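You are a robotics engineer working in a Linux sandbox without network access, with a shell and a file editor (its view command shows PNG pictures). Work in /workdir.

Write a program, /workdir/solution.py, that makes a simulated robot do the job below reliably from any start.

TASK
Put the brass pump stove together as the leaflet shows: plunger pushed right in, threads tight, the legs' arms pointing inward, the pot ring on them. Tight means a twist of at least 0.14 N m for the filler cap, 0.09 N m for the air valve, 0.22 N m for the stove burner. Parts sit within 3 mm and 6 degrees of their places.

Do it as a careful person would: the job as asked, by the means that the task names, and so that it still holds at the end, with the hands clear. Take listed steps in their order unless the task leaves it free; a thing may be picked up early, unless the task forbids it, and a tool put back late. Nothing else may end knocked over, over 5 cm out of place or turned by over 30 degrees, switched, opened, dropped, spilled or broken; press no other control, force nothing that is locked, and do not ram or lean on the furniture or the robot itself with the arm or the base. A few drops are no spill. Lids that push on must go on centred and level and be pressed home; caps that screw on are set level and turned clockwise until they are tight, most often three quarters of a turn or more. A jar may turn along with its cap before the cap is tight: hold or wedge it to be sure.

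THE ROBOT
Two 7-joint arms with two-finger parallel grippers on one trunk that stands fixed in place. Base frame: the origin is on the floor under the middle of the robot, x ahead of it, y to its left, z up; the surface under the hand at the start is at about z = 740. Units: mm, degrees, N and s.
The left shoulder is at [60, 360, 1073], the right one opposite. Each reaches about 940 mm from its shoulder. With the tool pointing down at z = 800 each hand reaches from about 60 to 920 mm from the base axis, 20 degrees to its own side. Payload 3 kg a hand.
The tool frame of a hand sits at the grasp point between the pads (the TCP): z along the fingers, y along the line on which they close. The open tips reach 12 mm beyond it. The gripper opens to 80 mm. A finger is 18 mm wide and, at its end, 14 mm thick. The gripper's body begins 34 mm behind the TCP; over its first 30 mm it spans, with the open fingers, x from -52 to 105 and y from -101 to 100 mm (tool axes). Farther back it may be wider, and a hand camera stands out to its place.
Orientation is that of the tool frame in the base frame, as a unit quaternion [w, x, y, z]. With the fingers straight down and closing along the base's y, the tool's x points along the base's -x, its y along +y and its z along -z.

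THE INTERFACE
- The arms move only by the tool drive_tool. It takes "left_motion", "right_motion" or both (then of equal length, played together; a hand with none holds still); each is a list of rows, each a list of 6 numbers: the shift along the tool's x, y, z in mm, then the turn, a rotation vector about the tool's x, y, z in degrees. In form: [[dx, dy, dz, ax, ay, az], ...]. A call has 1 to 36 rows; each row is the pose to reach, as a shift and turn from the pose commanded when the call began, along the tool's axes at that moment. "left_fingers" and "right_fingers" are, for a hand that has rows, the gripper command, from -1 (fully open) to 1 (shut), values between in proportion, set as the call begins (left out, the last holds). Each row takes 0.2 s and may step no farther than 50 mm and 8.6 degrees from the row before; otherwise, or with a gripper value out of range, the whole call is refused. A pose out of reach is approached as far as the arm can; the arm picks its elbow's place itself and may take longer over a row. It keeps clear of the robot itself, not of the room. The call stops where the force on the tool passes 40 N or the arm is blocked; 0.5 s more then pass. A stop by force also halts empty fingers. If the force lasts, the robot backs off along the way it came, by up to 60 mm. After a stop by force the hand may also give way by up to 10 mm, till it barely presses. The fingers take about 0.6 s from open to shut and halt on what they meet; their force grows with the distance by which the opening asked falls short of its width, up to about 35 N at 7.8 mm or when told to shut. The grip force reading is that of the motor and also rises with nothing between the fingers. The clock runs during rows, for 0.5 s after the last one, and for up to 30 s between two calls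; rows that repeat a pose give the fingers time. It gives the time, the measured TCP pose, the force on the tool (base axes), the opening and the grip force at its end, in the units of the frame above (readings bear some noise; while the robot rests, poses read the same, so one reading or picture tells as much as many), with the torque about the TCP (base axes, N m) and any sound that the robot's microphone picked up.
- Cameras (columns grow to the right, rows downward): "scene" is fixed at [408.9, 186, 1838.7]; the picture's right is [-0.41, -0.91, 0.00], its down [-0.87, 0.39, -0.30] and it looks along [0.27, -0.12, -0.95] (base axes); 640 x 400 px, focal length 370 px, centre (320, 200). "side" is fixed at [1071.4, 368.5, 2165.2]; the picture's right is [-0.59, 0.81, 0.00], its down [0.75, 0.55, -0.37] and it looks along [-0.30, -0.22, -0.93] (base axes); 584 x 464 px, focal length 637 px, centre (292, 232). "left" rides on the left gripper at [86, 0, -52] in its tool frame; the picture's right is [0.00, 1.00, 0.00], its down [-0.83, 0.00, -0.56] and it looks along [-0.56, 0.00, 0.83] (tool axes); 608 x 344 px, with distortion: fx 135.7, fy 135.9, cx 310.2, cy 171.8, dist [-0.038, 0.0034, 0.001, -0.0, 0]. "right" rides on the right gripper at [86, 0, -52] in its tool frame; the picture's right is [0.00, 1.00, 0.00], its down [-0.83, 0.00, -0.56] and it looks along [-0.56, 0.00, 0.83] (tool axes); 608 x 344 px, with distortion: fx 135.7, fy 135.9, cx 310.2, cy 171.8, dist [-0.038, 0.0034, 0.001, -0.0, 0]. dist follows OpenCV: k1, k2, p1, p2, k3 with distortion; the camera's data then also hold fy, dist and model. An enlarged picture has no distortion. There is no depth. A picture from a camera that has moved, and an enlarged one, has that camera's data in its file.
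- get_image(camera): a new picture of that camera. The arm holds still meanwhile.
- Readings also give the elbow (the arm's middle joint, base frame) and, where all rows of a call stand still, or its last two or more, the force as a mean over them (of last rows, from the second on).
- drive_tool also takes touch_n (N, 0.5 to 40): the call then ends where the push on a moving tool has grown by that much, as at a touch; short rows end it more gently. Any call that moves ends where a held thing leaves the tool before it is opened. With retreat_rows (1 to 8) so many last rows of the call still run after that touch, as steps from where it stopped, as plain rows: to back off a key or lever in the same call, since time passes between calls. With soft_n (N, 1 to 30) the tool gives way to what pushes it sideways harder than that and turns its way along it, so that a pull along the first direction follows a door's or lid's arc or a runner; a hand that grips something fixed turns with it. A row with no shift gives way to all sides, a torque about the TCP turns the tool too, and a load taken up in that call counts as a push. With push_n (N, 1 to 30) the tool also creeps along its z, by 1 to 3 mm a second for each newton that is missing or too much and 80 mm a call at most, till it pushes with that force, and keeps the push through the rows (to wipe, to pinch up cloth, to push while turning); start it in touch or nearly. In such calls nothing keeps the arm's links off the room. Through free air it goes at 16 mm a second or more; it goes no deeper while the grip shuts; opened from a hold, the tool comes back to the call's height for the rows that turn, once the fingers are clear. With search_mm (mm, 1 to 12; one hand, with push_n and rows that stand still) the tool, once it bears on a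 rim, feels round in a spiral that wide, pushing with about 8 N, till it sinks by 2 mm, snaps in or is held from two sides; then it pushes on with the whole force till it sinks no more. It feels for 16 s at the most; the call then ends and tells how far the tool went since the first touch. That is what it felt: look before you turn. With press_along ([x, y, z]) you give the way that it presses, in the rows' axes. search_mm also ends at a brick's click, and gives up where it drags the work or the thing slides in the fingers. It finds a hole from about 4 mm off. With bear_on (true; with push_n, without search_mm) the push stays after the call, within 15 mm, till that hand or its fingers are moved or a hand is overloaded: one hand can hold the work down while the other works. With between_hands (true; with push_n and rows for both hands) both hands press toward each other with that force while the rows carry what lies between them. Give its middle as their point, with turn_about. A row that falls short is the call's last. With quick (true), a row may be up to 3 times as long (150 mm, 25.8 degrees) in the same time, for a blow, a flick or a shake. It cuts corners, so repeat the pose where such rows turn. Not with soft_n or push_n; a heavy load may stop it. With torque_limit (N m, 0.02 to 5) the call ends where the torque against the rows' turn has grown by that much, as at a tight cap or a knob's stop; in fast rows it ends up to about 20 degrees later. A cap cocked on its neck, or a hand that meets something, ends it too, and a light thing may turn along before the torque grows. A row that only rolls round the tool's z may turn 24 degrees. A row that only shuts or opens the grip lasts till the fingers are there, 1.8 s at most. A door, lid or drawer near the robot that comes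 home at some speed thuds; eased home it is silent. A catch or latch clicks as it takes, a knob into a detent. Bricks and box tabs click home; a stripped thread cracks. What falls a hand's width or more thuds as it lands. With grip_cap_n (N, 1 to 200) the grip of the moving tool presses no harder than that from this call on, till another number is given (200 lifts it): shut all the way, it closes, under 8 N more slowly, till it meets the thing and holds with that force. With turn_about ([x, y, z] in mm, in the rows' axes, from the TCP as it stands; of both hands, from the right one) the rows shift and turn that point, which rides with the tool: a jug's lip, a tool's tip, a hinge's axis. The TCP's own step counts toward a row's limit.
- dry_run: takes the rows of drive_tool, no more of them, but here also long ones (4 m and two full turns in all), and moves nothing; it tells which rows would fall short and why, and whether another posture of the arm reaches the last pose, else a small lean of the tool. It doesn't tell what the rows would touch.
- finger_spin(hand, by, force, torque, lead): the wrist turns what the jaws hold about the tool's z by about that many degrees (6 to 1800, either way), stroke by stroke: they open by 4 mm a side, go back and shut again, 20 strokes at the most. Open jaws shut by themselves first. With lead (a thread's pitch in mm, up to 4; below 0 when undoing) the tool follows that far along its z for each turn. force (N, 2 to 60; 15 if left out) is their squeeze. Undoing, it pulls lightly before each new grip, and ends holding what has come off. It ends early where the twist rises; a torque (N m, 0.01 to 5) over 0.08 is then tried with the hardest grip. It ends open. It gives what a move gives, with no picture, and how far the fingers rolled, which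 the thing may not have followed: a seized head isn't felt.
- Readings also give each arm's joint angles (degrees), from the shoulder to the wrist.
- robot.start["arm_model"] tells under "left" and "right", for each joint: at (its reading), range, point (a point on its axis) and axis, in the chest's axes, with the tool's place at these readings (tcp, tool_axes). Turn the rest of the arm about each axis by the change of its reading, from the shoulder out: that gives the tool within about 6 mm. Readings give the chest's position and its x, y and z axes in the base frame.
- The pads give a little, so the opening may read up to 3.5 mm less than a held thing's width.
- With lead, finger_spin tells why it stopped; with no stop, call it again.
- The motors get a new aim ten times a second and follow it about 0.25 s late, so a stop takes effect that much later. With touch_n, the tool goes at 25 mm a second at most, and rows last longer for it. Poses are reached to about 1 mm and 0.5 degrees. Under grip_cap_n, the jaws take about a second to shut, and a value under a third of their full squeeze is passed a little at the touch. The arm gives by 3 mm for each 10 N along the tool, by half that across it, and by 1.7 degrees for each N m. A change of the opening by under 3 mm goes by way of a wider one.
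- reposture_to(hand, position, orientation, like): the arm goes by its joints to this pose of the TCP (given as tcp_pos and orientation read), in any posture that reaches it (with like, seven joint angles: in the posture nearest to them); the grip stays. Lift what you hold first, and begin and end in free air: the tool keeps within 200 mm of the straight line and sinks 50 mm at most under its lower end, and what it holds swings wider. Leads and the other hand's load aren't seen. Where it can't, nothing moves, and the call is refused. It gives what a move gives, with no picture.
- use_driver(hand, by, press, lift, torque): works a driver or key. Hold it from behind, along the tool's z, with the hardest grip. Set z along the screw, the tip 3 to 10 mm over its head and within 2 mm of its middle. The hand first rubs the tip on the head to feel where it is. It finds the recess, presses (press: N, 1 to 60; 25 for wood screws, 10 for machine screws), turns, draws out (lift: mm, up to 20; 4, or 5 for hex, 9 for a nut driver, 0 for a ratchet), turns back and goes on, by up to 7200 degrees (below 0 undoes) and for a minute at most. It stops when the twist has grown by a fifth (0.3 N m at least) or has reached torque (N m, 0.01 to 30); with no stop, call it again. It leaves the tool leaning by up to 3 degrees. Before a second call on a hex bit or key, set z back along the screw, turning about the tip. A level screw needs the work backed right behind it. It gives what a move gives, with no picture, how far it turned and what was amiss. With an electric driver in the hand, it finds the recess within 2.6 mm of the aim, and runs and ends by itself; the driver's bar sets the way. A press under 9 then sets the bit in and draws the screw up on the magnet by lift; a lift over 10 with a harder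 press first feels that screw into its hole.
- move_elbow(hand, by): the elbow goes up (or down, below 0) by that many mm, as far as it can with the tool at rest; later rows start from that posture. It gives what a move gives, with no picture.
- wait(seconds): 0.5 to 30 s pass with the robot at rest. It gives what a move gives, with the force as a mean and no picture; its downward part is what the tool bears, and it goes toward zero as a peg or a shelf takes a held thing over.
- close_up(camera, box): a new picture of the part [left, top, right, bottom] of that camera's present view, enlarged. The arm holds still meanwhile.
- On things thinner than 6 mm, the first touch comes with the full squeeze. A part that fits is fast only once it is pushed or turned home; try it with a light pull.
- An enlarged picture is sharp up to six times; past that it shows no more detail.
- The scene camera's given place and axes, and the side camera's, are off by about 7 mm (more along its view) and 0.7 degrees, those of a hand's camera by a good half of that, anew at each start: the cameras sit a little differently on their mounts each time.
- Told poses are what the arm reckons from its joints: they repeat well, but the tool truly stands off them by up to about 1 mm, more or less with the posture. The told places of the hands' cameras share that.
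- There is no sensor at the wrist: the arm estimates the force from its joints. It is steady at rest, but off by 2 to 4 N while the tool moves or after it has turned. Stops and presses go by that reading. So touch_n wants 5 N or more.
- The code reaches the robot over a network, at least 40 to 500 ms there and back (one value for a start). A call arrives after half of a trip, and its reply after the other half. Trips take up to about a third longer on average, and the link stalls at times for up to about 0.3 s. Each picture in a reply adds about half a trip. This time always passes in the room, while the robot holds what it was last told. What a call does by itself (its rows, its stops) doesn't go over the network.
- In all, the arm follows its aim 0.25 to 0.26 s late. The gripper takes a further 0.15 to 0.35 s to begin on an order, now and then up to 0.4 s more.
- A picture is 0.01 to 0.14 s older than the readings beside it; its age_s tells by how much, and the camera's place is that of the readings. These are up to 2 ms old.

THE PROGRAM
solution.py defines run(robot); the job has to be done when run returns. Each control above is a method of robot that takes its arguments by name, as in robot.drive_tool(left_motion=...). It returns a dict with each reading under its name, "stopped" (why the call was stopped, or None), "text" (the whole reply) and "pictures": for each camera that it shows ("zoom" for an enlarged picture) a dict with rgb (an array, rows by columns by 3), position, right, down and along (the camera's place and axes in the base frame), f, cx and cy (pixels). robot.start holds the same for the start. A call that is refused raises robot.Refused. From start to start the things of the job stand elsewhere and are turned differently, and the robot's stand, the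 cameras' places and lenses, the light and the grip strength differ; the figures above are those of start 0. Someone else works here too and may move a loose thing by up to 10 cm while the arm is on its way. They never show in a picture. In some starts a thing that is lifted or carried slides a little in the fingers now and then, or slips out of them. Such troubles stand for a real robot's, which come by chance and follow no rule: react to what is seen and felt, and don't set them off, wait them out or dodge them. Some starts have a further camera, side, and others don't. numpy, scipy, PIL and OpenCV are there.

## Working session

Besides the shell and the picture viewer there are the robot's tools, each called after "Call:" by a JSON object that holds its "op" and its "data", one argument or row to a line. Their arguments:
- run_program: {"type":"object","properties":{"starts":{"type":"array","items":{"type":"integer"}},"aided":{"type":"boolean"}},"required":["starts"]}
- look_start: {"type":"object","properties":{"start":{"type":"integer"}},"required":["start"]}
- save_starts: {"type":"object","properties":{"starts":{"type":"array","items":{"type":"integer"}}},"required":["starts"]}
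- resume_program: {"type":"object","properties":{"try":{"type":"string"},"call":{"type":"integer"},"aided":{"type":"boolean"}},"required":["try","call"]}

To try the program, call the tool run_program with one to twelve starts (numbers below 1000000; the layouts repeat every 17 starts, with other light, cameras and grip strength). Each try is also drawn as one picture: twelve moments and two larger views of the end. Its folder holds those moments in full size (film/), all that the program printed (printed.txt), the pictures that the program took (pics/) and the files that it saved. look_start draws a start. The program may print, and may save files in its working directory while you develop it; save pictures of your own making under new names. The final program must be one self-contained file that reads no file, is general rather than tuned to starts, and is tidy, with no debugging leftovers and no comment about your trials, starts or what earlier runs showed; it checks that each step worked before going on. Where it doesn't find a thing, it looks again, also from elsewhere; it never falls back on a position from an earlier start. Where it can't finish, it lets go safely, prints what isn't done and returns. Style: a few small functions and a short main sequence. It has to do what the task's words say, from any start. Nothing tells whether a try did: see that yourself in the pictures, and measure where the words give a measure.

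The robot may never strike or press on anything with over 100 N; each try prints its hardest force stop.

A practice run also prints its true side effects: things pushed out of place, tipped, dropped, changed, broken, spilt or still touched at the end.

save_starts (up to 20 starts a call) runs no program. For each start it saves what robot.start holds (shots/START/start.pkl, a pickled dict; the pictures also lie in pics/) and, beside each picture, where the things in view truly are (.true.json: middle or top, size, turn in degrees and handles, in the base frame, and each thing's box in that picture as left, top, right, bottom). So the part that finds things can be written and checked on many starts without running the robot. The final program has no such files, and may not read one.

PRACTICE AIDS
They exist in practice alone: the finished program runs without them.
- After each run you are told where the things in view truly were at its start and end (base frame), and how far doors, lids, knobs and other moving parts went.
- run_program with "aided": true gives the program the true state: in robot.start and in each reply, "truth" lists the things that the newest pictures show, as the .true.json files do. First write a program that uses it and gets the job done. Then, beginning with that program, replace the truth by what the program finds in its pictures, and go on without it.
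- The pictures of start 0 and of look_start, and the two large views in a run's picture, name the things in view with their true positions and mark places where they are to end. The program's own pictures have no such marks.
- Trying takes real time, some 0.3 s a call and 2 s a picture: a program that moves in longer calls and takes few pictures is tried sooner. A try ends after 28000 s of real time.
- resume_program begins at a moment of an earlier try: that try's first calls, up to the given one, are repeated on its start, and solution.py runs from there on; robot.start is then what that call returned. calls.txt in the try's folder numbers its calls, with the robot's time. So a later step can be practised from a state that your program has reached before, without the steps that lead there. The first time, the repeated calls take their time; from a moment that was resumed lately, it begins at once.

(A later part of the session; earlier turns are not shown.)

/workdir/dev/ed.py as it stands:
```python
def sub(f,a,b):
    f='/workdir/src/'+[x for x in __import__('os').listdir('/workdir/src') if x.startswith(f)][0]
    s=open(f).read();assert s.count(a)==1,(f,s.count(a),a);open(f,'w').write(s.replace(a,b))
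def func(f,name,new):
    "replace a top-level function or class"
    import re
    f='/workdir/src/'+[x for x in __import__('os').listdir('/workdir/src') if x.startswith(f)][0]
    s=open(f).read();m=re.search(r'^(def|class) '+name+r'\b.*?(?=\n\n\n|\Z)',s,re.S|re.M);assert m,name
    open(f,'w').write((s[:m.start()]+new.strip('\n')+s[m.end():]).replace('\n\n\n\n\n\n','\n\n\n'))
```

```bash
cd /workdir; wc -l src/*.py; cat src/e_arm.py
```

```text
   90 src/a_geom.py
  100 src/b_shape.py
  153 src/c_parts.py
  164 src/d_vision.py
  170 src/e_arm.py
   54 src/f_calib.py
  207 src/g_find.py
  212 src/h_plan.py
  188 src/i_look.py
  433 src/j_handle.py
  235 src/k_job.py
 2006 total
# ---------------------------------------------------------------- arms

DOWN, PADS = turn(y=180), shift(z=3.6)
MOUNT = shift(86.4, 0, -52.5) @ turn(y=-34.2) @ turn(z=90)
FINGER = [box(-8.3, 8.3, 0.1, 9.6, -5.8, 9.7), box(-8.3, 8.3, 9.6, 14.5, -5.8, 9.7),
          rod(1, -8.3, 8.3, [(0.6, -11), (11.9, -11), (-1.3, 9.9), (-9, 9.9)],
              shift(0, 17.2, -15.7) @ turn(z=90) @ turn(x=90))]
ONE_FINGER, PALM = Shape(*FINGER), Shape(box(-30, 30, -102, 102, -100, -32), spacing=4)


class Trouble(Exception):
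    """A step has not gone as it should."""


def finger_places(opening):
    return shift(y=opening / 2), turn(z=180) @ shift(y=opening / 2)


def upright(x, y, z, yaw=0.0):
    """The pose of a tool that points straight down."""
    return shift(x, y, z) @ turn(z=yaw) @ DOWN


def lean_and_yaw(pose):
    lean = unit(np.cross(-UP, pose[:3, 2])) * angle(-UP, pose[:3, 2])
    return np.r_[lean[:2], heading(-(turn(*-lean) @ pose)[:3, 0])]


@dataclass
class Posture:
    forearm: np.ndarray
    roll: float
    swing: float
    strain: float


class Arm:
    """One arm with its gripper, its camera and its latest readings."""

    def __init__(self, robot, side):
        start = robot.start
        self.robot, self.side, self.sign = robot, side, 1 if side == "left" else -1
        self.shoulder = np.add(start["chest position"], start["arm_model"][side]["point"][0])
        self.lens = {key: start["pictures"][side][key] for key in ("f", "cx", "cy", "dist")}
        self.frame = np.array(start["pictures"][side]["rgb"].shape[1::-1])
        self.home = upright(570, 350 * self.sign, 1120)
        self.mount, self.other, self.load, self.hold, self.held_width = MOUNT, None, None, EYE, 0
        self.note(start)
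        off = apply(inv(self.pose @ MOUNT), start["pictures"][side]["position"])
        self.told_mount = MOUNT @ shift(*off * (np.abs(off) > 1.3))

    def ask(self, control, **arguments):
        try:
            return control(**arguments)
        except self.robot.Refused as refusal:
            raise Trouble(f"the robot refused: {refusal}") from refusal

    def note(self, reply):
        w, *xyz = reply[f"{self.side}_orientation"]
        self.note_pose(as_pose([*reply[f"{self.side}_tcp_pos"], *Rotation.from_quat([*xyz, w]).as_rotvec(degrees=True)]))
        self.width, self.elbow = reply[f"{self.side}_grip_width"], reply[f"{self.side}_elbow"]
        self.twist = -self.pose[:3, 2] @ reply[f"{self.side}_torque"]

    def note_pose(self, pose):
        self.pose = pose
        if self.load:
            self.load.move_to(pose @ self.hold)

    def posture(self, pose):
        """How the arm stands at a pose with its elbow up. The strain is endless where it cannot."""
        z, forward = pose[:3, 2], pose[:3, 3] - 207 * pose[:3, 2] - self.shoulder
        hub = forward
        for _ in range(4):
            hinge = unit(cross(forward, z))
            wrist = hub - 88 * cross(z, hinge)
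            span, level = np.linalg.norm(wrist), unit(cross(UP, wrist))
            droop = 12.1 + np.degrees(np.arccos(min((span ** 2 + 392.8 ** 2 - 326.6 ** 2) / (785.6 * span), 1)))
            forward = apply(turn(*droop * level), wrist / span)
        roll = wrap(np.degrees(np.arctan2(-pose[:3, 0] @ hinge, pose[:3, 1] @ hinge)) + 45 * self.sign)
        bend, side = angle(forward, z), angle(hinge, level)
        used = np.array([(span - 670) / 48, (abs(roll) - 105) / 45, (45 + side / 3 - bend) / 40, (side - 60) / 60])
        forearm = shift(*self.shoulder + wrist)
        forearm[:3, :3] = np.c_[forward, hinge, cross(forward, hinge)]
        return Posture(forearm, roll - 45 * self.sign, heading(wrist),
                       (used.clip(0) ** 2).sum() if used.max() <= 1 else np.inf)

    def line(self, start, goal, step):
        """Poses on the straight way to the goal, turning the way round that the wrist allows."""
        first, last = (np.r_[pose[:3, 3], lean_and_yaw(pose)] for pose in (start, goal))
        a, b = self.posture(start), self.posture(goal)
        expected = first[5] + b.roll + b.swing - a.roll - a.swing
        last[5] = expected + wrap(last[5] - expected)
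        change = last - first
        turning = np.hypot(*change[3:5]) + abs(change[5])
        count = int(max(np.linalg.norm(change[:3]) / step, turning / min(step, 7))) + 1
        return [shift(*v[:3]) @ turn(*v[3:5]) @ upright(0, 0, 0, v[5]) for v in np.linspace(first, last, count + 1)[1:]]

    def drive(self, rows, **options):
        """Plays rows and tells whether they were stopped."""
        reply = self.ask(self.robot.drive_tool, **{f"{self.side}_motion": np.array(rows, float).tolist()}, **options)
        self.note(reply)
        if self.load and self.width < max(self.held_width - 5, self.held_width / 2):
            lost, self.load = self.load, None
            lost.move_to(fallen(lost))
            raise Trouble(f"the {lost.name} has slipped out of the fingers")
        return bool(reply["stopped"])

    def follow(self, poses, **options):
        """Goes through the poses, in as few calls as may be, and tells whether it was stopped."""
        while poses:
            rows = (as_row(inv(self.pose) @ pose) for pose in poses[:36])
            rows = list(takewhile(lambda row: np.linalg.norm(row[3:]) < 150, rows))
            if self.drive(rows, **options):
                return True
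            poses = poses[len(rows):]
        return False

    def glide(self, goal, step=8, **options):
        return self.follow(self.line(self.pose, goal, step), **options)

    def raise_elbow(self):
        """Brings an elbow that has drifted sideways back up, where it is clear of the walls."""
        sideways = turn(z=self.posture(self.pose).swing)[:3, 1] @ (self.elbow - self.shoulder)
        if abs(sideways) > 50:
            self.note(self.ask(self.robot.move_elbow, hand=self.side, by=200))

    def set_fingers(self, opening, force=200):
        self.drive([np.zeros(6)], grip_cap_n=force, **{f"{self.side}_fingers": 1 - min(opening, 80) / 40})

    def open_wide(self):
        if self.width < 70:
            self.set_fingers(80)

    def roll(self, degrees, lead=0.0, **options):
        """Turns the tool about its z, following a thread's lead, and tells how far it got."""
        before, count = self.posture(self.pose).roll, int(abs(degrees) / np.clip(abs(degrees) / 7, 5, 20)) + 1
        self.drive(np.outer(np.arange(1, count + 1) / count, [0, 0, lead / 360, 0, 0, 1]) * degrees, **options)
        return before - self.posture(self.pose).roll

    def screens(self, parked=False):
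        """The shapes of the hand with their poses, as it stands or when it is parked."""
        own = [(PALM, EYE), *((ONE_FINGER, at) for at in finger_places(self.width))]
        return [(shape, (self.home if parked else self.pose) @ at) for shape, at in own]

    def enlarge(self, middle, width):
        """An enlarged picture about a pixel. Its camera's place also gives the steadiest reading of the pose."""
        half = self.frame / 2 * np.clip(width / self.frame[0], 1 / 6, 1)
        middle = np.clip(middle, half, self.frame - half)
        corners = np.r_[middle - half, middle + half].round().astype(int).tolist()
        picture = self.ask(self.robot.close_up, camera=self.side, box=corners)["pictures"]["zoom"]
        axes = Rotation.from_matrix(np.c_[picture["right"], picture["down"], picture["along"]])
        self.note_pose(as_pose([*picture["position"], *axes.as_rotvec(degrees=True)]) @ inv(self.told_mount))
        return picture

    def shoot(self, points, margin=10):
        """A shot that frames the points, with so many mm to spare."""
        rays = apply(inv(self.pose @ self.mount), points)[:, None] + margin * np.c_[SQUARE, np.zeros(4)]
        flat = (rays[..., :2] / np.maximum(rays[..., 2:], 20)).reshape(-1, 2)
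        squared, (k1, k2, *_) = (flat ** 2).sum(1, keepdims=True), self.lens["dist"]
        pixels = flat * (1 + k1 * squared + k2 * squared ** 2) * self.lens["f"] + [self.lens["cx"], self.lens["cy"]]
        width = (np.ptp(pixels, axis=0) * self.frame[0] / self.frame).max()
        picture = self.enlarge((pixels.min(0) + pixels.max(0)) / 2, width)
        return Shot(picture, self.pose @ self.mount, self.screens() + self.other.screens() * bool(self.other.load))

    def panorama(self):
        """Four enlarged pictures joined into one wide shot."""
        tiles = [self.enlarge(middle, 156) for middle in product((235, 385), (96, 180))]
        return Shot(joined(tiles, (1140, 650)), self.pose @ self.mount, self.screens())
```

```bash
cd /workdir; cat src/h_plan.py
```

```text
# ---------------------------------------------------------------- planning

BODY = np.array([[(-26, 0, -70), (26, 107, -31)], [(-36, 0, -144), (36, 107, -66)], [(-54, 0, -74), (-26, 25, -32)],
                 [(26, 0, -100), (73, 25, -52)], [(63, 0, -75), (109, 25, -31)]])
HAND = Shape(*(box(x0, x1, -y1, y1, z0, z1) for (x0, _, z0), (x1, y1, z1) in BODY), spacing=9)
WRIST = np.array([(0, 0, -165, 58), (0, 0, -215, 58)])
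FOREARM = np.array([(0, 0, 0, 70), (0, -75, 0, 75), (-80, -65, 0, 68), (-160, -40, 0, 70), (-240, 0, 0, 72),
                    (-320, 0, 0, 72)])
STAND_OFF, WAYS_OUT = 45, [(0, 0, 1, 0, 0, 0), (-1.2, 0, 1, 0, 0.13, 0)]
DETOURS = sorted(product((0, -80, -160), (0, -120, 120), range(0, 331, 30)), key=lambda way: np.abs(way) @ [2, 2, 1])
EASINGS = sorted((cost + back / 2, spare, margin, back) for back in (0, 1.5, 3, 4.5)
                 for cost, spare, margin in ((0, 16, 9), (1, 16, 4), (4, 8, 1.5)))


def hand_boxes(width, opening, margin):
    """Lower and upper corners, in the tool's x, |y| and z, of the boxes in which the hand and its fingers move."""
    inner, outer = width / 2, opening / 2
    fingers = [[(-9, inner, -6), (9, outer + 14.5, 12 - max(margin, 0))], [(-10, inner + 8, -15), (10, outer + 22, -6)],
               [(-10, inner + 13, -34), (10, outer + 30, -15)]]
    return np.r_[fingers, BODY] + [[-margin], [margin]]


def any_within(boxes, points):
    x, y, z = points.T
    near = (z < boxes[:, 1, 2].max()) & (np.abs(y) < boxes[:, 1, 1].max()) & (np.abs(x - 27) < 110)
    folded = np.c_[x[near], np.abs(y[near]), z[near]][:, None]
    return ((folded >= boxes[:, 0]) & (folded <= boxes[:, 1])).all(2).any()


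def risen(pose, way, rise):
    return about(pose[:3, 3], as_pose(np.multiply(way or WAYS_OUT[0], rise))) @ pose


class Obstacles:
    """All that an arm has to keep clear of, but for the things named."""

    def __init__(self, room, arm, *without, alone=False):
        self.alone = alone or not arm.other.load
        (_, palm), *fingers = arm.other.screens(parked=self.alone)
        shapes = [*as_screens(known(*without)), (HAND, palm), *fingers]
        points = np.concatenate([room.clutter, *(apply(pose, shape.skin) for shape, pose in shapes)])
        self.points = points[np.argsort(points[:, 2])]
        self.tree, self.walls, self.arm = cKDTree(points), room.walls, arm

    def admit(self, pose, boxes, must_reach=True):
        posture = self.arm.posture(pose)
        if must_reach and np.isinf(posture.strain):
            return False
        corners = apply(pose, [(x, sign * high[1], z) for low, high in boxes
                               for x, sign, z in product((low[0], high[0]), (1, -1), (low[2], high[2]))])
        balls = np.r_[apply(pose, WRIST[:, :3]), apply(posture.forearm, FOREARM[:, :3])]
        radii, lowest = np.r_[WRIST[:, 3], FOREARM[:, 3]], corners[:, 2].min()
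        across = np.r_[corners[:, 1], balls[:, 1] - radii, balls[:, 1] + radii]
        high_enough = self.points[np.searchsorted(self.points[:, 2], max(lowest, TABLE + 3)):]
        return (min(lowest, (balls[:, 2] - radii).min()) > TABLE
                and self.walls[0] < across.min() and across.max() < self.walls[1]
                and not any_within(boxes, apply(inv(pose), high_enough))
                and (self.tree.query(balls, distance_upper_bound=81)[0] > radii).all())

    def way_out(self, pose, boxes, reach=0):
        """The way on which the hand can rise from a pose, straight or out from under something; else None."""
        return next((way for way in WAYS_OUT if all(self.admit(risen(pose, way, rise), boxes, rise <= reach)
                                                    for rise in range(15, 166, 30))), None)

    def let_in(self, pose, boxes):
        """Whether the hand can come to a pose along its own axis, and leave it upward."""
        near = [pose @ shift(z=-back) for back in (0, 20, STAND_OFF)]
        return (all(self.admit(p, boxes) for p in near) and self.way_out(near[2], boxes)
                and self.way_out(pose if self.alone else near[2], boxes, STAND_OFF))

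    def clear_of(self, points, margin):
        return self.tree.query(points, distance_upper_bound=abs(margin))[0].min() >= margin


@dataclass(eq=False)
class Goal:
    """A pose for a thing, in the room or on a `base`, to be come at from `way` mm back along an axis of its own."""
    at: np.ndarray
    way: float = 6
    cost: float = 0
    axis: tuple = (0, 0, 1)
    base: Thing = None
    sides: tuple = (1, -1)

    @property
    def pose(self):
        return self.base.pose @ self.at if self.base else self.at

    def short_by(self, way):
        return self.pose @ shift(*np.multiply(way, self.axis))

    def hover(self):
        return shift(z=25) @ self.short_by(self.way) if self.way else self.pose


@dataclass
class Grasp:
    """The tool's pose in the frame of the thing that it takes."""
    arm: Arm
    at: np.ndarray
    width: float
    cost: float
    skew: float = 0
    opening: float = 80


def awkwardness(arm, pose):
    posture, lean = arm.posture(pose), angle(pose[:3, 2], -UP)
    crossing = max(-arm.sign * pose[1, 3] - 60, 0)
    return 4 * posture.strain + (min(lean, 40) / 30) ** 2 + lean / 90 + (posture.roll / 150) ** 2 + (crossing / 70) ** 4


def grasps(thing, goals, arms):
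    """All grasps that the arms reach and that need no upturned hand at the goals, the easiest first."""
    found, ups = [], np.array([goal.pose[2, :3] for goal in goals])
    for grip in thing.grips:
        fingers = hand_boxes(grip.width + 3, grip.width + 16, 0)
        for side, pitch in product(grip.sides, grip.pitches):
            at = grip.at @ turn(z=side) @ DOWN @ turn(y=pitch) @ shift(grip.aside, 0, -grip.back) @ inv(PADS)
            upturned = max((thing.pose @ at)[2, 2], (ups @ at[:3, 2]).min()) > 0.2
            if upturned or any_within(fingers, apply(inv(at), thing.shape.skin)):
                continue
            for arm, skew in product(arms, grip.skews):
                pose = turn(z=skew) @ at
                failures = sum(np.abs(as_row(inv(miss) @ thing.pose @ pose)).max() < 20 for miss in thing.misses)
                cost = grip.cost + abs(pitch) / 12 + (pitch / 30) ** 2 + abs(skew) / 6 + 3 * failures ** 2
                found.append(Grasp(arm, pose, grip.width, cost + awkwardness(arm, thing.pose @ pose), skew))
    return sorted((grasp for grasp in found if grasp.cost < 60), key=lambda grasp: grasp.cost)


def eased(grasp, thing, obstacles):
    """The grasp, made shallower or less open as far as its surroundings demand; None if that does not help."""
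    for cost, spare, margin, back in EASINGS:
        at, opening = grasp.at @ shift(z=-back), grasp.width + spare + abs(grasp.skew) / 3
        if obstacles.let_in(thing.pose @ at, hand_boxes(grasp.width, opening, margin)):
            return replace(grasp, at=at, cost=grasp.cost + cost, opening=opening)
    return None


def best_goal(grasp, thing, goals, obstacles, margin):
    """The cost and the easiest of the goals to which a grasp can bring the thing."""
    def cost(goal):
        pose = goal.pose @ grasp.at
        droop = cross(apply(goal.pose, thing.shape.middle) - pose[:3, 3], UP) @ pose[:3, 1]
        return goal.cost + awkwardness(grasp.arm, pose) + abs(droop) / 10

    boxes = hand_boxes(grasp.width, grasp.width + 12, margin)
    priced = [(cost(goal), goal) for goal in goals if grasp.arm.sign in goal.sides]
    for total, goal in sorted(priced, key=lambda pair: pair[0]):
        poses = [goal.hover(), *(goal.short_by(goal.way * k / 3) for k in (1, 2, 3))]
        if (total < 60 and obstacles.let_in(goal.pose @ grasp.at, boxes)
                and all(obstacles.admit(pose @ grasp.at, boxes) for pose in poses)):
            return total, goal
    return np.inf, None


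def plan(room, thing, goals, *without):
    """The easiest grasp by a free hand that both takes the thing and brings it to one of the goals, or None."""
    arms = [arm for arm in room.arms if not arm.load]
    now = {arm: Obstacles(room, arm, thing, *without) for arm in arms}
    later = {arm: Obstacles(room, arm, thing, *thing.riders, *without, alone=True) for arm in arms}
    best, least, bound = None, np.inf, np.inf
    for raw in takewhile(lambda grasp: grasp.cost < bound, grasps(thing, goals, arms)):
        grasp = eased(raw, thing, now[raw.arm])
        total = grasp.cost + best_goal(grasp, thing, goals, later[raw.arm], 3)[0] if grasp else np.inf
        if total < least:
            best, least, bound = grasp, total, min(total, grasp.cost + 2.5)
    return best


def raised(arm, pose, way, height):
    """The pose lifted to a height, or as far toward it as the arm easily reaches."""
    poses = (risen(pose, way, rise) for rise in np.arange(height - pose[2, 3], 1, -15))
    return next((lifted for lifted in poses if arm.posture(lifted).strain < max(arm.posture(pose).strain, 0.8)), pose)


def route(room, arm, goal, step):
    """Poses that lead up, over or round all that is in the way, and down to the goal."""
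    obstacles = Obstacles(room, arm, arm.load)
    exits = [(pose, obstacles.way_out(pose, hand_boxes(arm.width, arm.width, 1))) for pose in (arm.pose, goal)]

    def free(start, end, margin, load_margin):
        boxes = hand_boxes(arm.width, arm.width, margin)
        return all((not arm.load or obstacles.clear_of(apply(pose @ arm.hold, arm.load.shape.shell), load_margin))
                   and obstacles.admit(pose, boxes) and obstacles.admit(shift(z=-margin) @ pose, boxes, False)
                   for pose in arm.line(start, end, 14 if arm.load else 20)[:-1])

    for margin, (*aside, rise) in product((18, 6, -3), DETOURS):
        height = min(arm.pose[2, 3], goal[2, 3]) + rise
        first, last = (raised(arm, pose, way, height) for pose, way in exits)
        between = [first, *arm.line(first, last, 20)]
        middle = between[len(between) // 2]
        middle = shift(*aside, max(height - middle[2, 3], 0)) @ middle
        if (all(free(*ends, margin, max(margin + 6, 6)) for ends in ((middle, last), (middle, first)))
                and all(free(*ends, min(margin, 0), min(margin, 2)) for ends in ((arm.pose, first), (last, goal)))):
            corners = [arm.pose, first, middle, last, goal]
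            return [pose for a, b in zip(corners, corners[1:]) if a is not b
                    for pose in arm.line(a, b, step) + [b] * (b is not middle)]
    raise Trouble(f"there is no free way for the {arm.side} arm")


def travel(room, arm, goal):
    """Moves an arm through free air, with the other one out of its way."""
    if goal is not arm.home and not arm.other.load and distance(arm.other.pose[:3, 3], arm.other.home[:3, 3]) > 20:
        travel(room, arm.other, arm.other.home)
    arm.raise_elbow()
    if arm.follow(route(room, arm, goal, 28 if arm.load else 42)):
        raise Trouble(f"the {arm.side} arm was stopped on its way")
    if np.abs(as_row(inv(goal) @ arm.pose)).max() > 10:
        raise Trouble(f"the {arm.side} arm fell short of its goal")
```

```bash
cd /workdir/dev; python - <<EOF
from ed import *
sub('e','(45 + side / 3 - bend) / 40','(45 + side / 3 - bend) / 46')
EOF
export OMP_NUM_THREADS=1; time python t6.py 046_start113:421 2>&1 | tail -30; cat t6all.sh
```

```text
Traceback (most recent call last):
  File "/workdir/dev/t6.py", line 69, in <module>
    try:run(r)
        ~~~^^^
  File "/workdir/src/k_job.py", line 230, in run
    done = persist(room, fit_part, part)
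  File "/workdir/dev/t6.py", line 38, in once
    try:return things[0] in TANK.riders or step(room,*things) or True
                                           ~~~~^^^^^^^^^^^^^^
  File "/workdir/src/k_job.py", line 152, in fit_part
    insert(room, fetch(room, part, seat_goals(part)))
    ~~~~~~^^^^^^^^^^^^^^^^^^^^^^^^^^^^^^^^^^^^^^^^^^^
  File "/workdir/src/k_job.py", line 27, in insert
    sight_load(arm)
    ~~~~~~~~~~^^^^^
  File "/workdir/src/i_look.py", line 185, in sight_load
    track_foot(arm.load, shot, pads, across)
    ~~~~~~~~~~^^^^^^^^^^^^^^^^^^^^^^^^^^^^^^
  File "/workdir/src/i_look.py", line 166, in track_foot
    foot, scale = leg.shape.skin[leg.shape.skin[:, 2] < 6], shot.scale(leg.pose[:3, 3])
                                                            ^^^^^^^^^^
AttributeError: type object 'S' has no attribute 'scale'
export OMP_NUM_THREADS=1; cd /workdir/dev; echo "$@" | tr ' ' '\n' | xargs -P2 -I{} sh -c 'timeout 280 python t6.py {} 2>&1 | tail -4 | grep . || echo {} timeout'
real	0m26.187s
user	0m25.431s
sys	0m0.524s
```

```bash
cd /workdir; cat src/k_job.py
```

```text
# ---------------------------------------------------------------- putting the stove together


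def seat_goals(part):
    return [Goal(part.seat @ turn(z=spin), part.entry + 5, base=TANK) for spin in part.spins]


def seat_error(part):
    """How far a part stands off its seat: along its axis, across it, and in degrees."""
    off = inv(TANK.pose @ part.seat) @ part.pose
    spin = 0 if part.spins == ANY_SIDE else np.abs(wrap(heading(off[:3, 0]) - np.array(part.spins))).min()
    return off[2, 3], np.hypot(*off[:2, 3]), max(angle(off[:3, 2], UP), spin)


def thread_length(part):
    return part.thread.turns * part.thread.lead if part.thread else 0


def insert(room, arm):
    """Sets the held part on its seat or thread, feeling for the opening where it meets a rim."""
    part, rest = arm.load, thread_length(arm.load)
    for _ in range(3):
        if part is PLUNGER:
            travel(room, arm, TANK.pose @ upright(30, 0, 190, 180))
            sight(arm, TANK)
        goal = carry(room, arm, seat_goals(part))
        sight_load(arm)
        if part is not PLUNGER:
            sight(arm, TANK)
        short = lower(arm, goal, rest)
        if short > rest + 2:
            arm.drive(np.zeros((3, 6)), push_n=7, search_mm=4, press_along=(-arm.hold[:3, 2]).tolist())
            short = seat_error(part)[0]
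        if part.thread:
            part.thread.to_go = 360 * part.thread.turns
        # A thread may have caught, and would lift the tank if the part were drawn back.
        if part.thread or -15 < short < 4:
            return let_go(arm)
        arm.glide(arm.pose @ shift(*(goal.way - short) * arm.hold[:3, 2]), 4)
    raise Trouble(f"the {part.name} does not go into its place")


def free_yaws(room, arm, part):
    """The cost, and the lowest and highest yaw, of the longest free swing of the hand about a part on its thread."""
    obstacles, grip = Obstacles(room, arm, part), part.grips[0]
    point = apply(TANK.pose @ part.seat @ grip.at @ PADS, UP)
    posture, boxes = arm.posture(upright(*point)), hand_boxes(grip.width, part.thread.opening, 2)
    yaws = np.arange(-140, 141, 10) - posture.roll - 45 * arm.sign
    runs, _ = ndimage.label([obstacles.admit(upright(*point, yaw), boxes) for yaw in yaws])
    if not runs.any():
        return np.inf, 0, 0
    low, high = yaws[runs == np.bincount(runs)[1:].argmax() + 1][[0, -1]]
    return 4 * posture.strain - (high - low) / 100 + distance(arm.pose[:3, 3], point) / 1000, low, high


def stroke(arm, part, degrees, bear_down):
    """Grips, turns and opens again. Tells how far the hand turned, and against what twist at the end."""
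    thread, final = part.thread, part.thread.to_go < 5
    # Pushing down holds the tank; on the burner's flange it also adds to the fingers' grip.
    push = {"push_n": 12} if part is BURNER and final else {"push_n": 8} if bear_down else {}
    arm.set_fingers(0, 22 if part is VALVE else 200)
    turned = arm.roll(degrees, thread.lead, **push)
    thread.to_go -= turned
    # Only a tight valve pries the fingers apart.
    felt, held = arm.width > part.grips[0].width + 1.5 if part is VALVE else final, arm.twist
    arm.set_fingers(thread.opening)
    return turned, felt * (held - arm.twist)


def is_tight(part, twists):
    """Whether the last twists show a tight thread. One alone is too noisy for that, unless it pried the fingers."""
    return (twists[-1] if part is VALVE else np.median(twists[-5:])) > part.thread.tight


def screw(room, part):
    """Turns a part clockwise, stroke by stroke, till it is tight."""
    thread, period = part.thread, part.period or 1
    (_, low, high), arm = min(((free_yaws(room, arm, part), arm) for arm in room.arms), key=lambda pair: pair[0])
    if high - low < period + 25:
        raise Trouble(f"there is no room to turn the {part.name}")
    thread.to_go = max(thread.to_go, 0)
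    yaw, twists, stood = high - (high - heading(part.pose[:3, 0])) % period, [0] * 5, TANK.pose

    def on_part():
        rise = max(thread.to_go, 0) / 360 * thread.lead
        return upright(*apply(TANK.pose @ part.seat @ part.grips[0].at @ PADS, rise * UP), yaw)

    arm.set_fingers(thread.opening)
    travel(room, arm, shift(z=STAND_OFF) @ on_part())
    sight(arm, TANK)
    arm.glide(shift(z=22) @ on_part(), 5)
    arm.glide(on_part(), 3, touch_n=14)
    while not is_tight(part, twists) and thread.to_go > -360 * thread.turns and len(twists) < 80:
        if yaw - low < 20:
            back = (high - yaw) // period * period
            yaw += back
            arm.roll(-back)
        sight(arm, TANK)
        arm.glide(on_part())
        turns_along = angle(TANK.pose[:3, 0], stood[:3, 0]) > 3
        turned, twist = stroke(arm, part, min(yaw - low, max(thread.to_go, 18, -thread.to_go / 5)), turns_along)
        yaw, twists = yaw - turned, [*twists, twist]
    part.pose, thread.felt_tight = shift(*(TANK.pose @ part.seat)[:3, 3]) @ turn(z=yaw), is_tight(part, twists)
    let_go(arm)


def check_seat(room, part):
    """Looks at a part on the stove, and tells how far it stands off its seat."""
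    arm = min(room.arms, key=lambda arm: distance(arm.pose[:3, 3], part.middle))
    arm.open_wide()
    on_tank = inv(TANK.pose) @ part.pose
    sight(arm, TANK)
    seat = TANK.pose @ part.seat
    part.pose = min(part.pose, TANK.pose @ on_tank, key=lambda pose: distance(pose[:3, 3], seat[:3, 3]))
    shot, axis = arm.shoot(part.points), seat[:3, 2]
    across = unit(cross(axis, part.middle - shot.eye))
    freedom = block_diag([0.4 * cross(across, axis), 2 * across, 3 * axis], [*3 * AXES, 10 * axis])
    track(part, shot, part.middle, [axis] * bool(part.period), np.array([across, axis]), freedom)
    return seat_error(part)


def is_seated(part):
    """Whether a part is in its place. All seats but the pot ring's centre their parts."""
    along, across, degrees = seat_error(part)
    return np.hypot(along, across if part is POT_RING else across / 2) < part.play and degrees < 6


def is_engaged(part):
    """Whether a part is on its seat, or on the thread or in the tube that leads there."""
    along, across, degrees = seat_error(part)
    if part.thread:
        return abs(along) < part.entry + 2 and across < 5 and degrees < 20
    return abs(along) < part.entry - 5 and across < 8 and degrees < 20 if part is PLUNGER else is_seated(part)


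def push_home(room, part):
    """Pushes a part the rest of the way along its seat's axis."""
    if not (grasp := plan(room, part, seat_goals(part))):
        raise Trouble(f"no hand can push the {part.name} home")
    take(room, part, grasp)
    way = (seat_error(part)[0] + 3) * (TANK.pose @ part.seat)[:3, 2]
    grasp.arm.glide(shift(*-way) @ grasp.arm.pose, 1.5, touch_n=12)
    let_go(grasp.arm)


def fit_part(room, part):
    """Brings one part from wherever it lies onto its seat, tightens it, and checks how it sits."""
    # The legs are alike. One that has fallen goes last, into the socket that both hands reach.
    if part in LEGS and part.pose[2, 2] < 0.7 < LEGS[-1].pose[2, 2] and not holder(room, part):
        part.pose, LEGS[-1].pose = LEGS[-1].pose, part.pose
    if holder(room, part) or not is_engaged(part):
        insert(room, fetch(room, part, seat_goals(part)))
        check_seat(room, part)
    if is_engaged(part) and (part.thread or not is_seated(part)):
        (screw if part.thread else push_home)(room, part)
        check_seat(room, part)
    if not is_seated(part):
        along, across, degrees = seat_error(part)
        raise Trouble(f"the {part.name} sits {np.hypot(along, across):.1f} mm and {degrees:.0f} degrees off its place")
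    if part not in LEGS:
        seat = TANK.pose @ part.seat
        part.pose = seat @ turn(z=heading((inv(seat) @ part.pose)[:3, 0]))
    TANK.riders, part.in_doubt = (*TANK.riders, part), False


def restore_board(room, board):
    """Slides the burner board back to where it stood."""
    drag_board(room, room.board_home)
    if np.abs(as_row(inv(room.board_home) @ board.pose)).max() > 15:
        raise Trouble(f"the {board.name} is not back in its place")
    room.board_home = None


# ---------------------------------------------------------------- the whole job


def free_hands(room, kept=None):
    """Draws the hands back from whatever they were at, and gets them rid of all but the thing to be kept."""
    for arm in sorted(room.arms, key=lambda arm: bool(arm.load)):
        if arm.load in PARTS and arm.load is not kept:
            put_away(room, arm)
        elif arm.load in PARTS:
            travel(room, arm, arm.home)
        elif distance(arm.pose[:3, 3], arm.home[:3, 3]) > 20:
            let_go(arm)


def clear_doubts(room, needed):
    """Looks again at all that may have moved. Only the needed things have to be found."""
    for thing in (*needed, *known(*needed)):
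        if thing.in_doubt and not holder(room, thing):
            with suppress(() if thing in needed else Trouble):
                refind(room, thing)


def persist(room, step, thing):
    """Tries a step on a thing, looking afresh after each trouble. Tells whether it has worked in the end."""
    for attempt in range(8):
        try:
            if attempt:
                TANK.in_doubt = thing.in_doubt = True
                free_hands(room, thing if attempt % 3 else None)
            clear_doubts(room, (TANK, thing))
            step(room, thing)
            return True
        except Trouble as trouble:
            print(f"Trouble: {trouble}.")
    return False


def withdraw(room):
    """Sets down what is still held, parks the arms and tells what is not done."""
    for arm in room.arms * 2:
        with suppress(Trouble):
            free_hands(room)
            travel(room, arm, arm.home)
    for part in PARTS:
        if part not in TANK.riders:
            print(f"Not done: the {part.name} is not in its place.")
        elif part.thread and not part.thread.felt_tight:
            print(f"Not done: the {part.name} is screwed down, but was not felt to be tight.")


def run(robot):
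    room, shots = survey(robot)
    find_all(room, shots)
    for part in PARTS:
        if TANK.in_doubt or tank_cost(room, TANK.pose) > 2:
            persist(room, place_tank, TANK)
        done = persist(room, fit_part, part)
        if room.board_home is not None:
            persist(room, restore_board, BURNER_BOARD)
        if not done:
            break
    withdraw(room)
```

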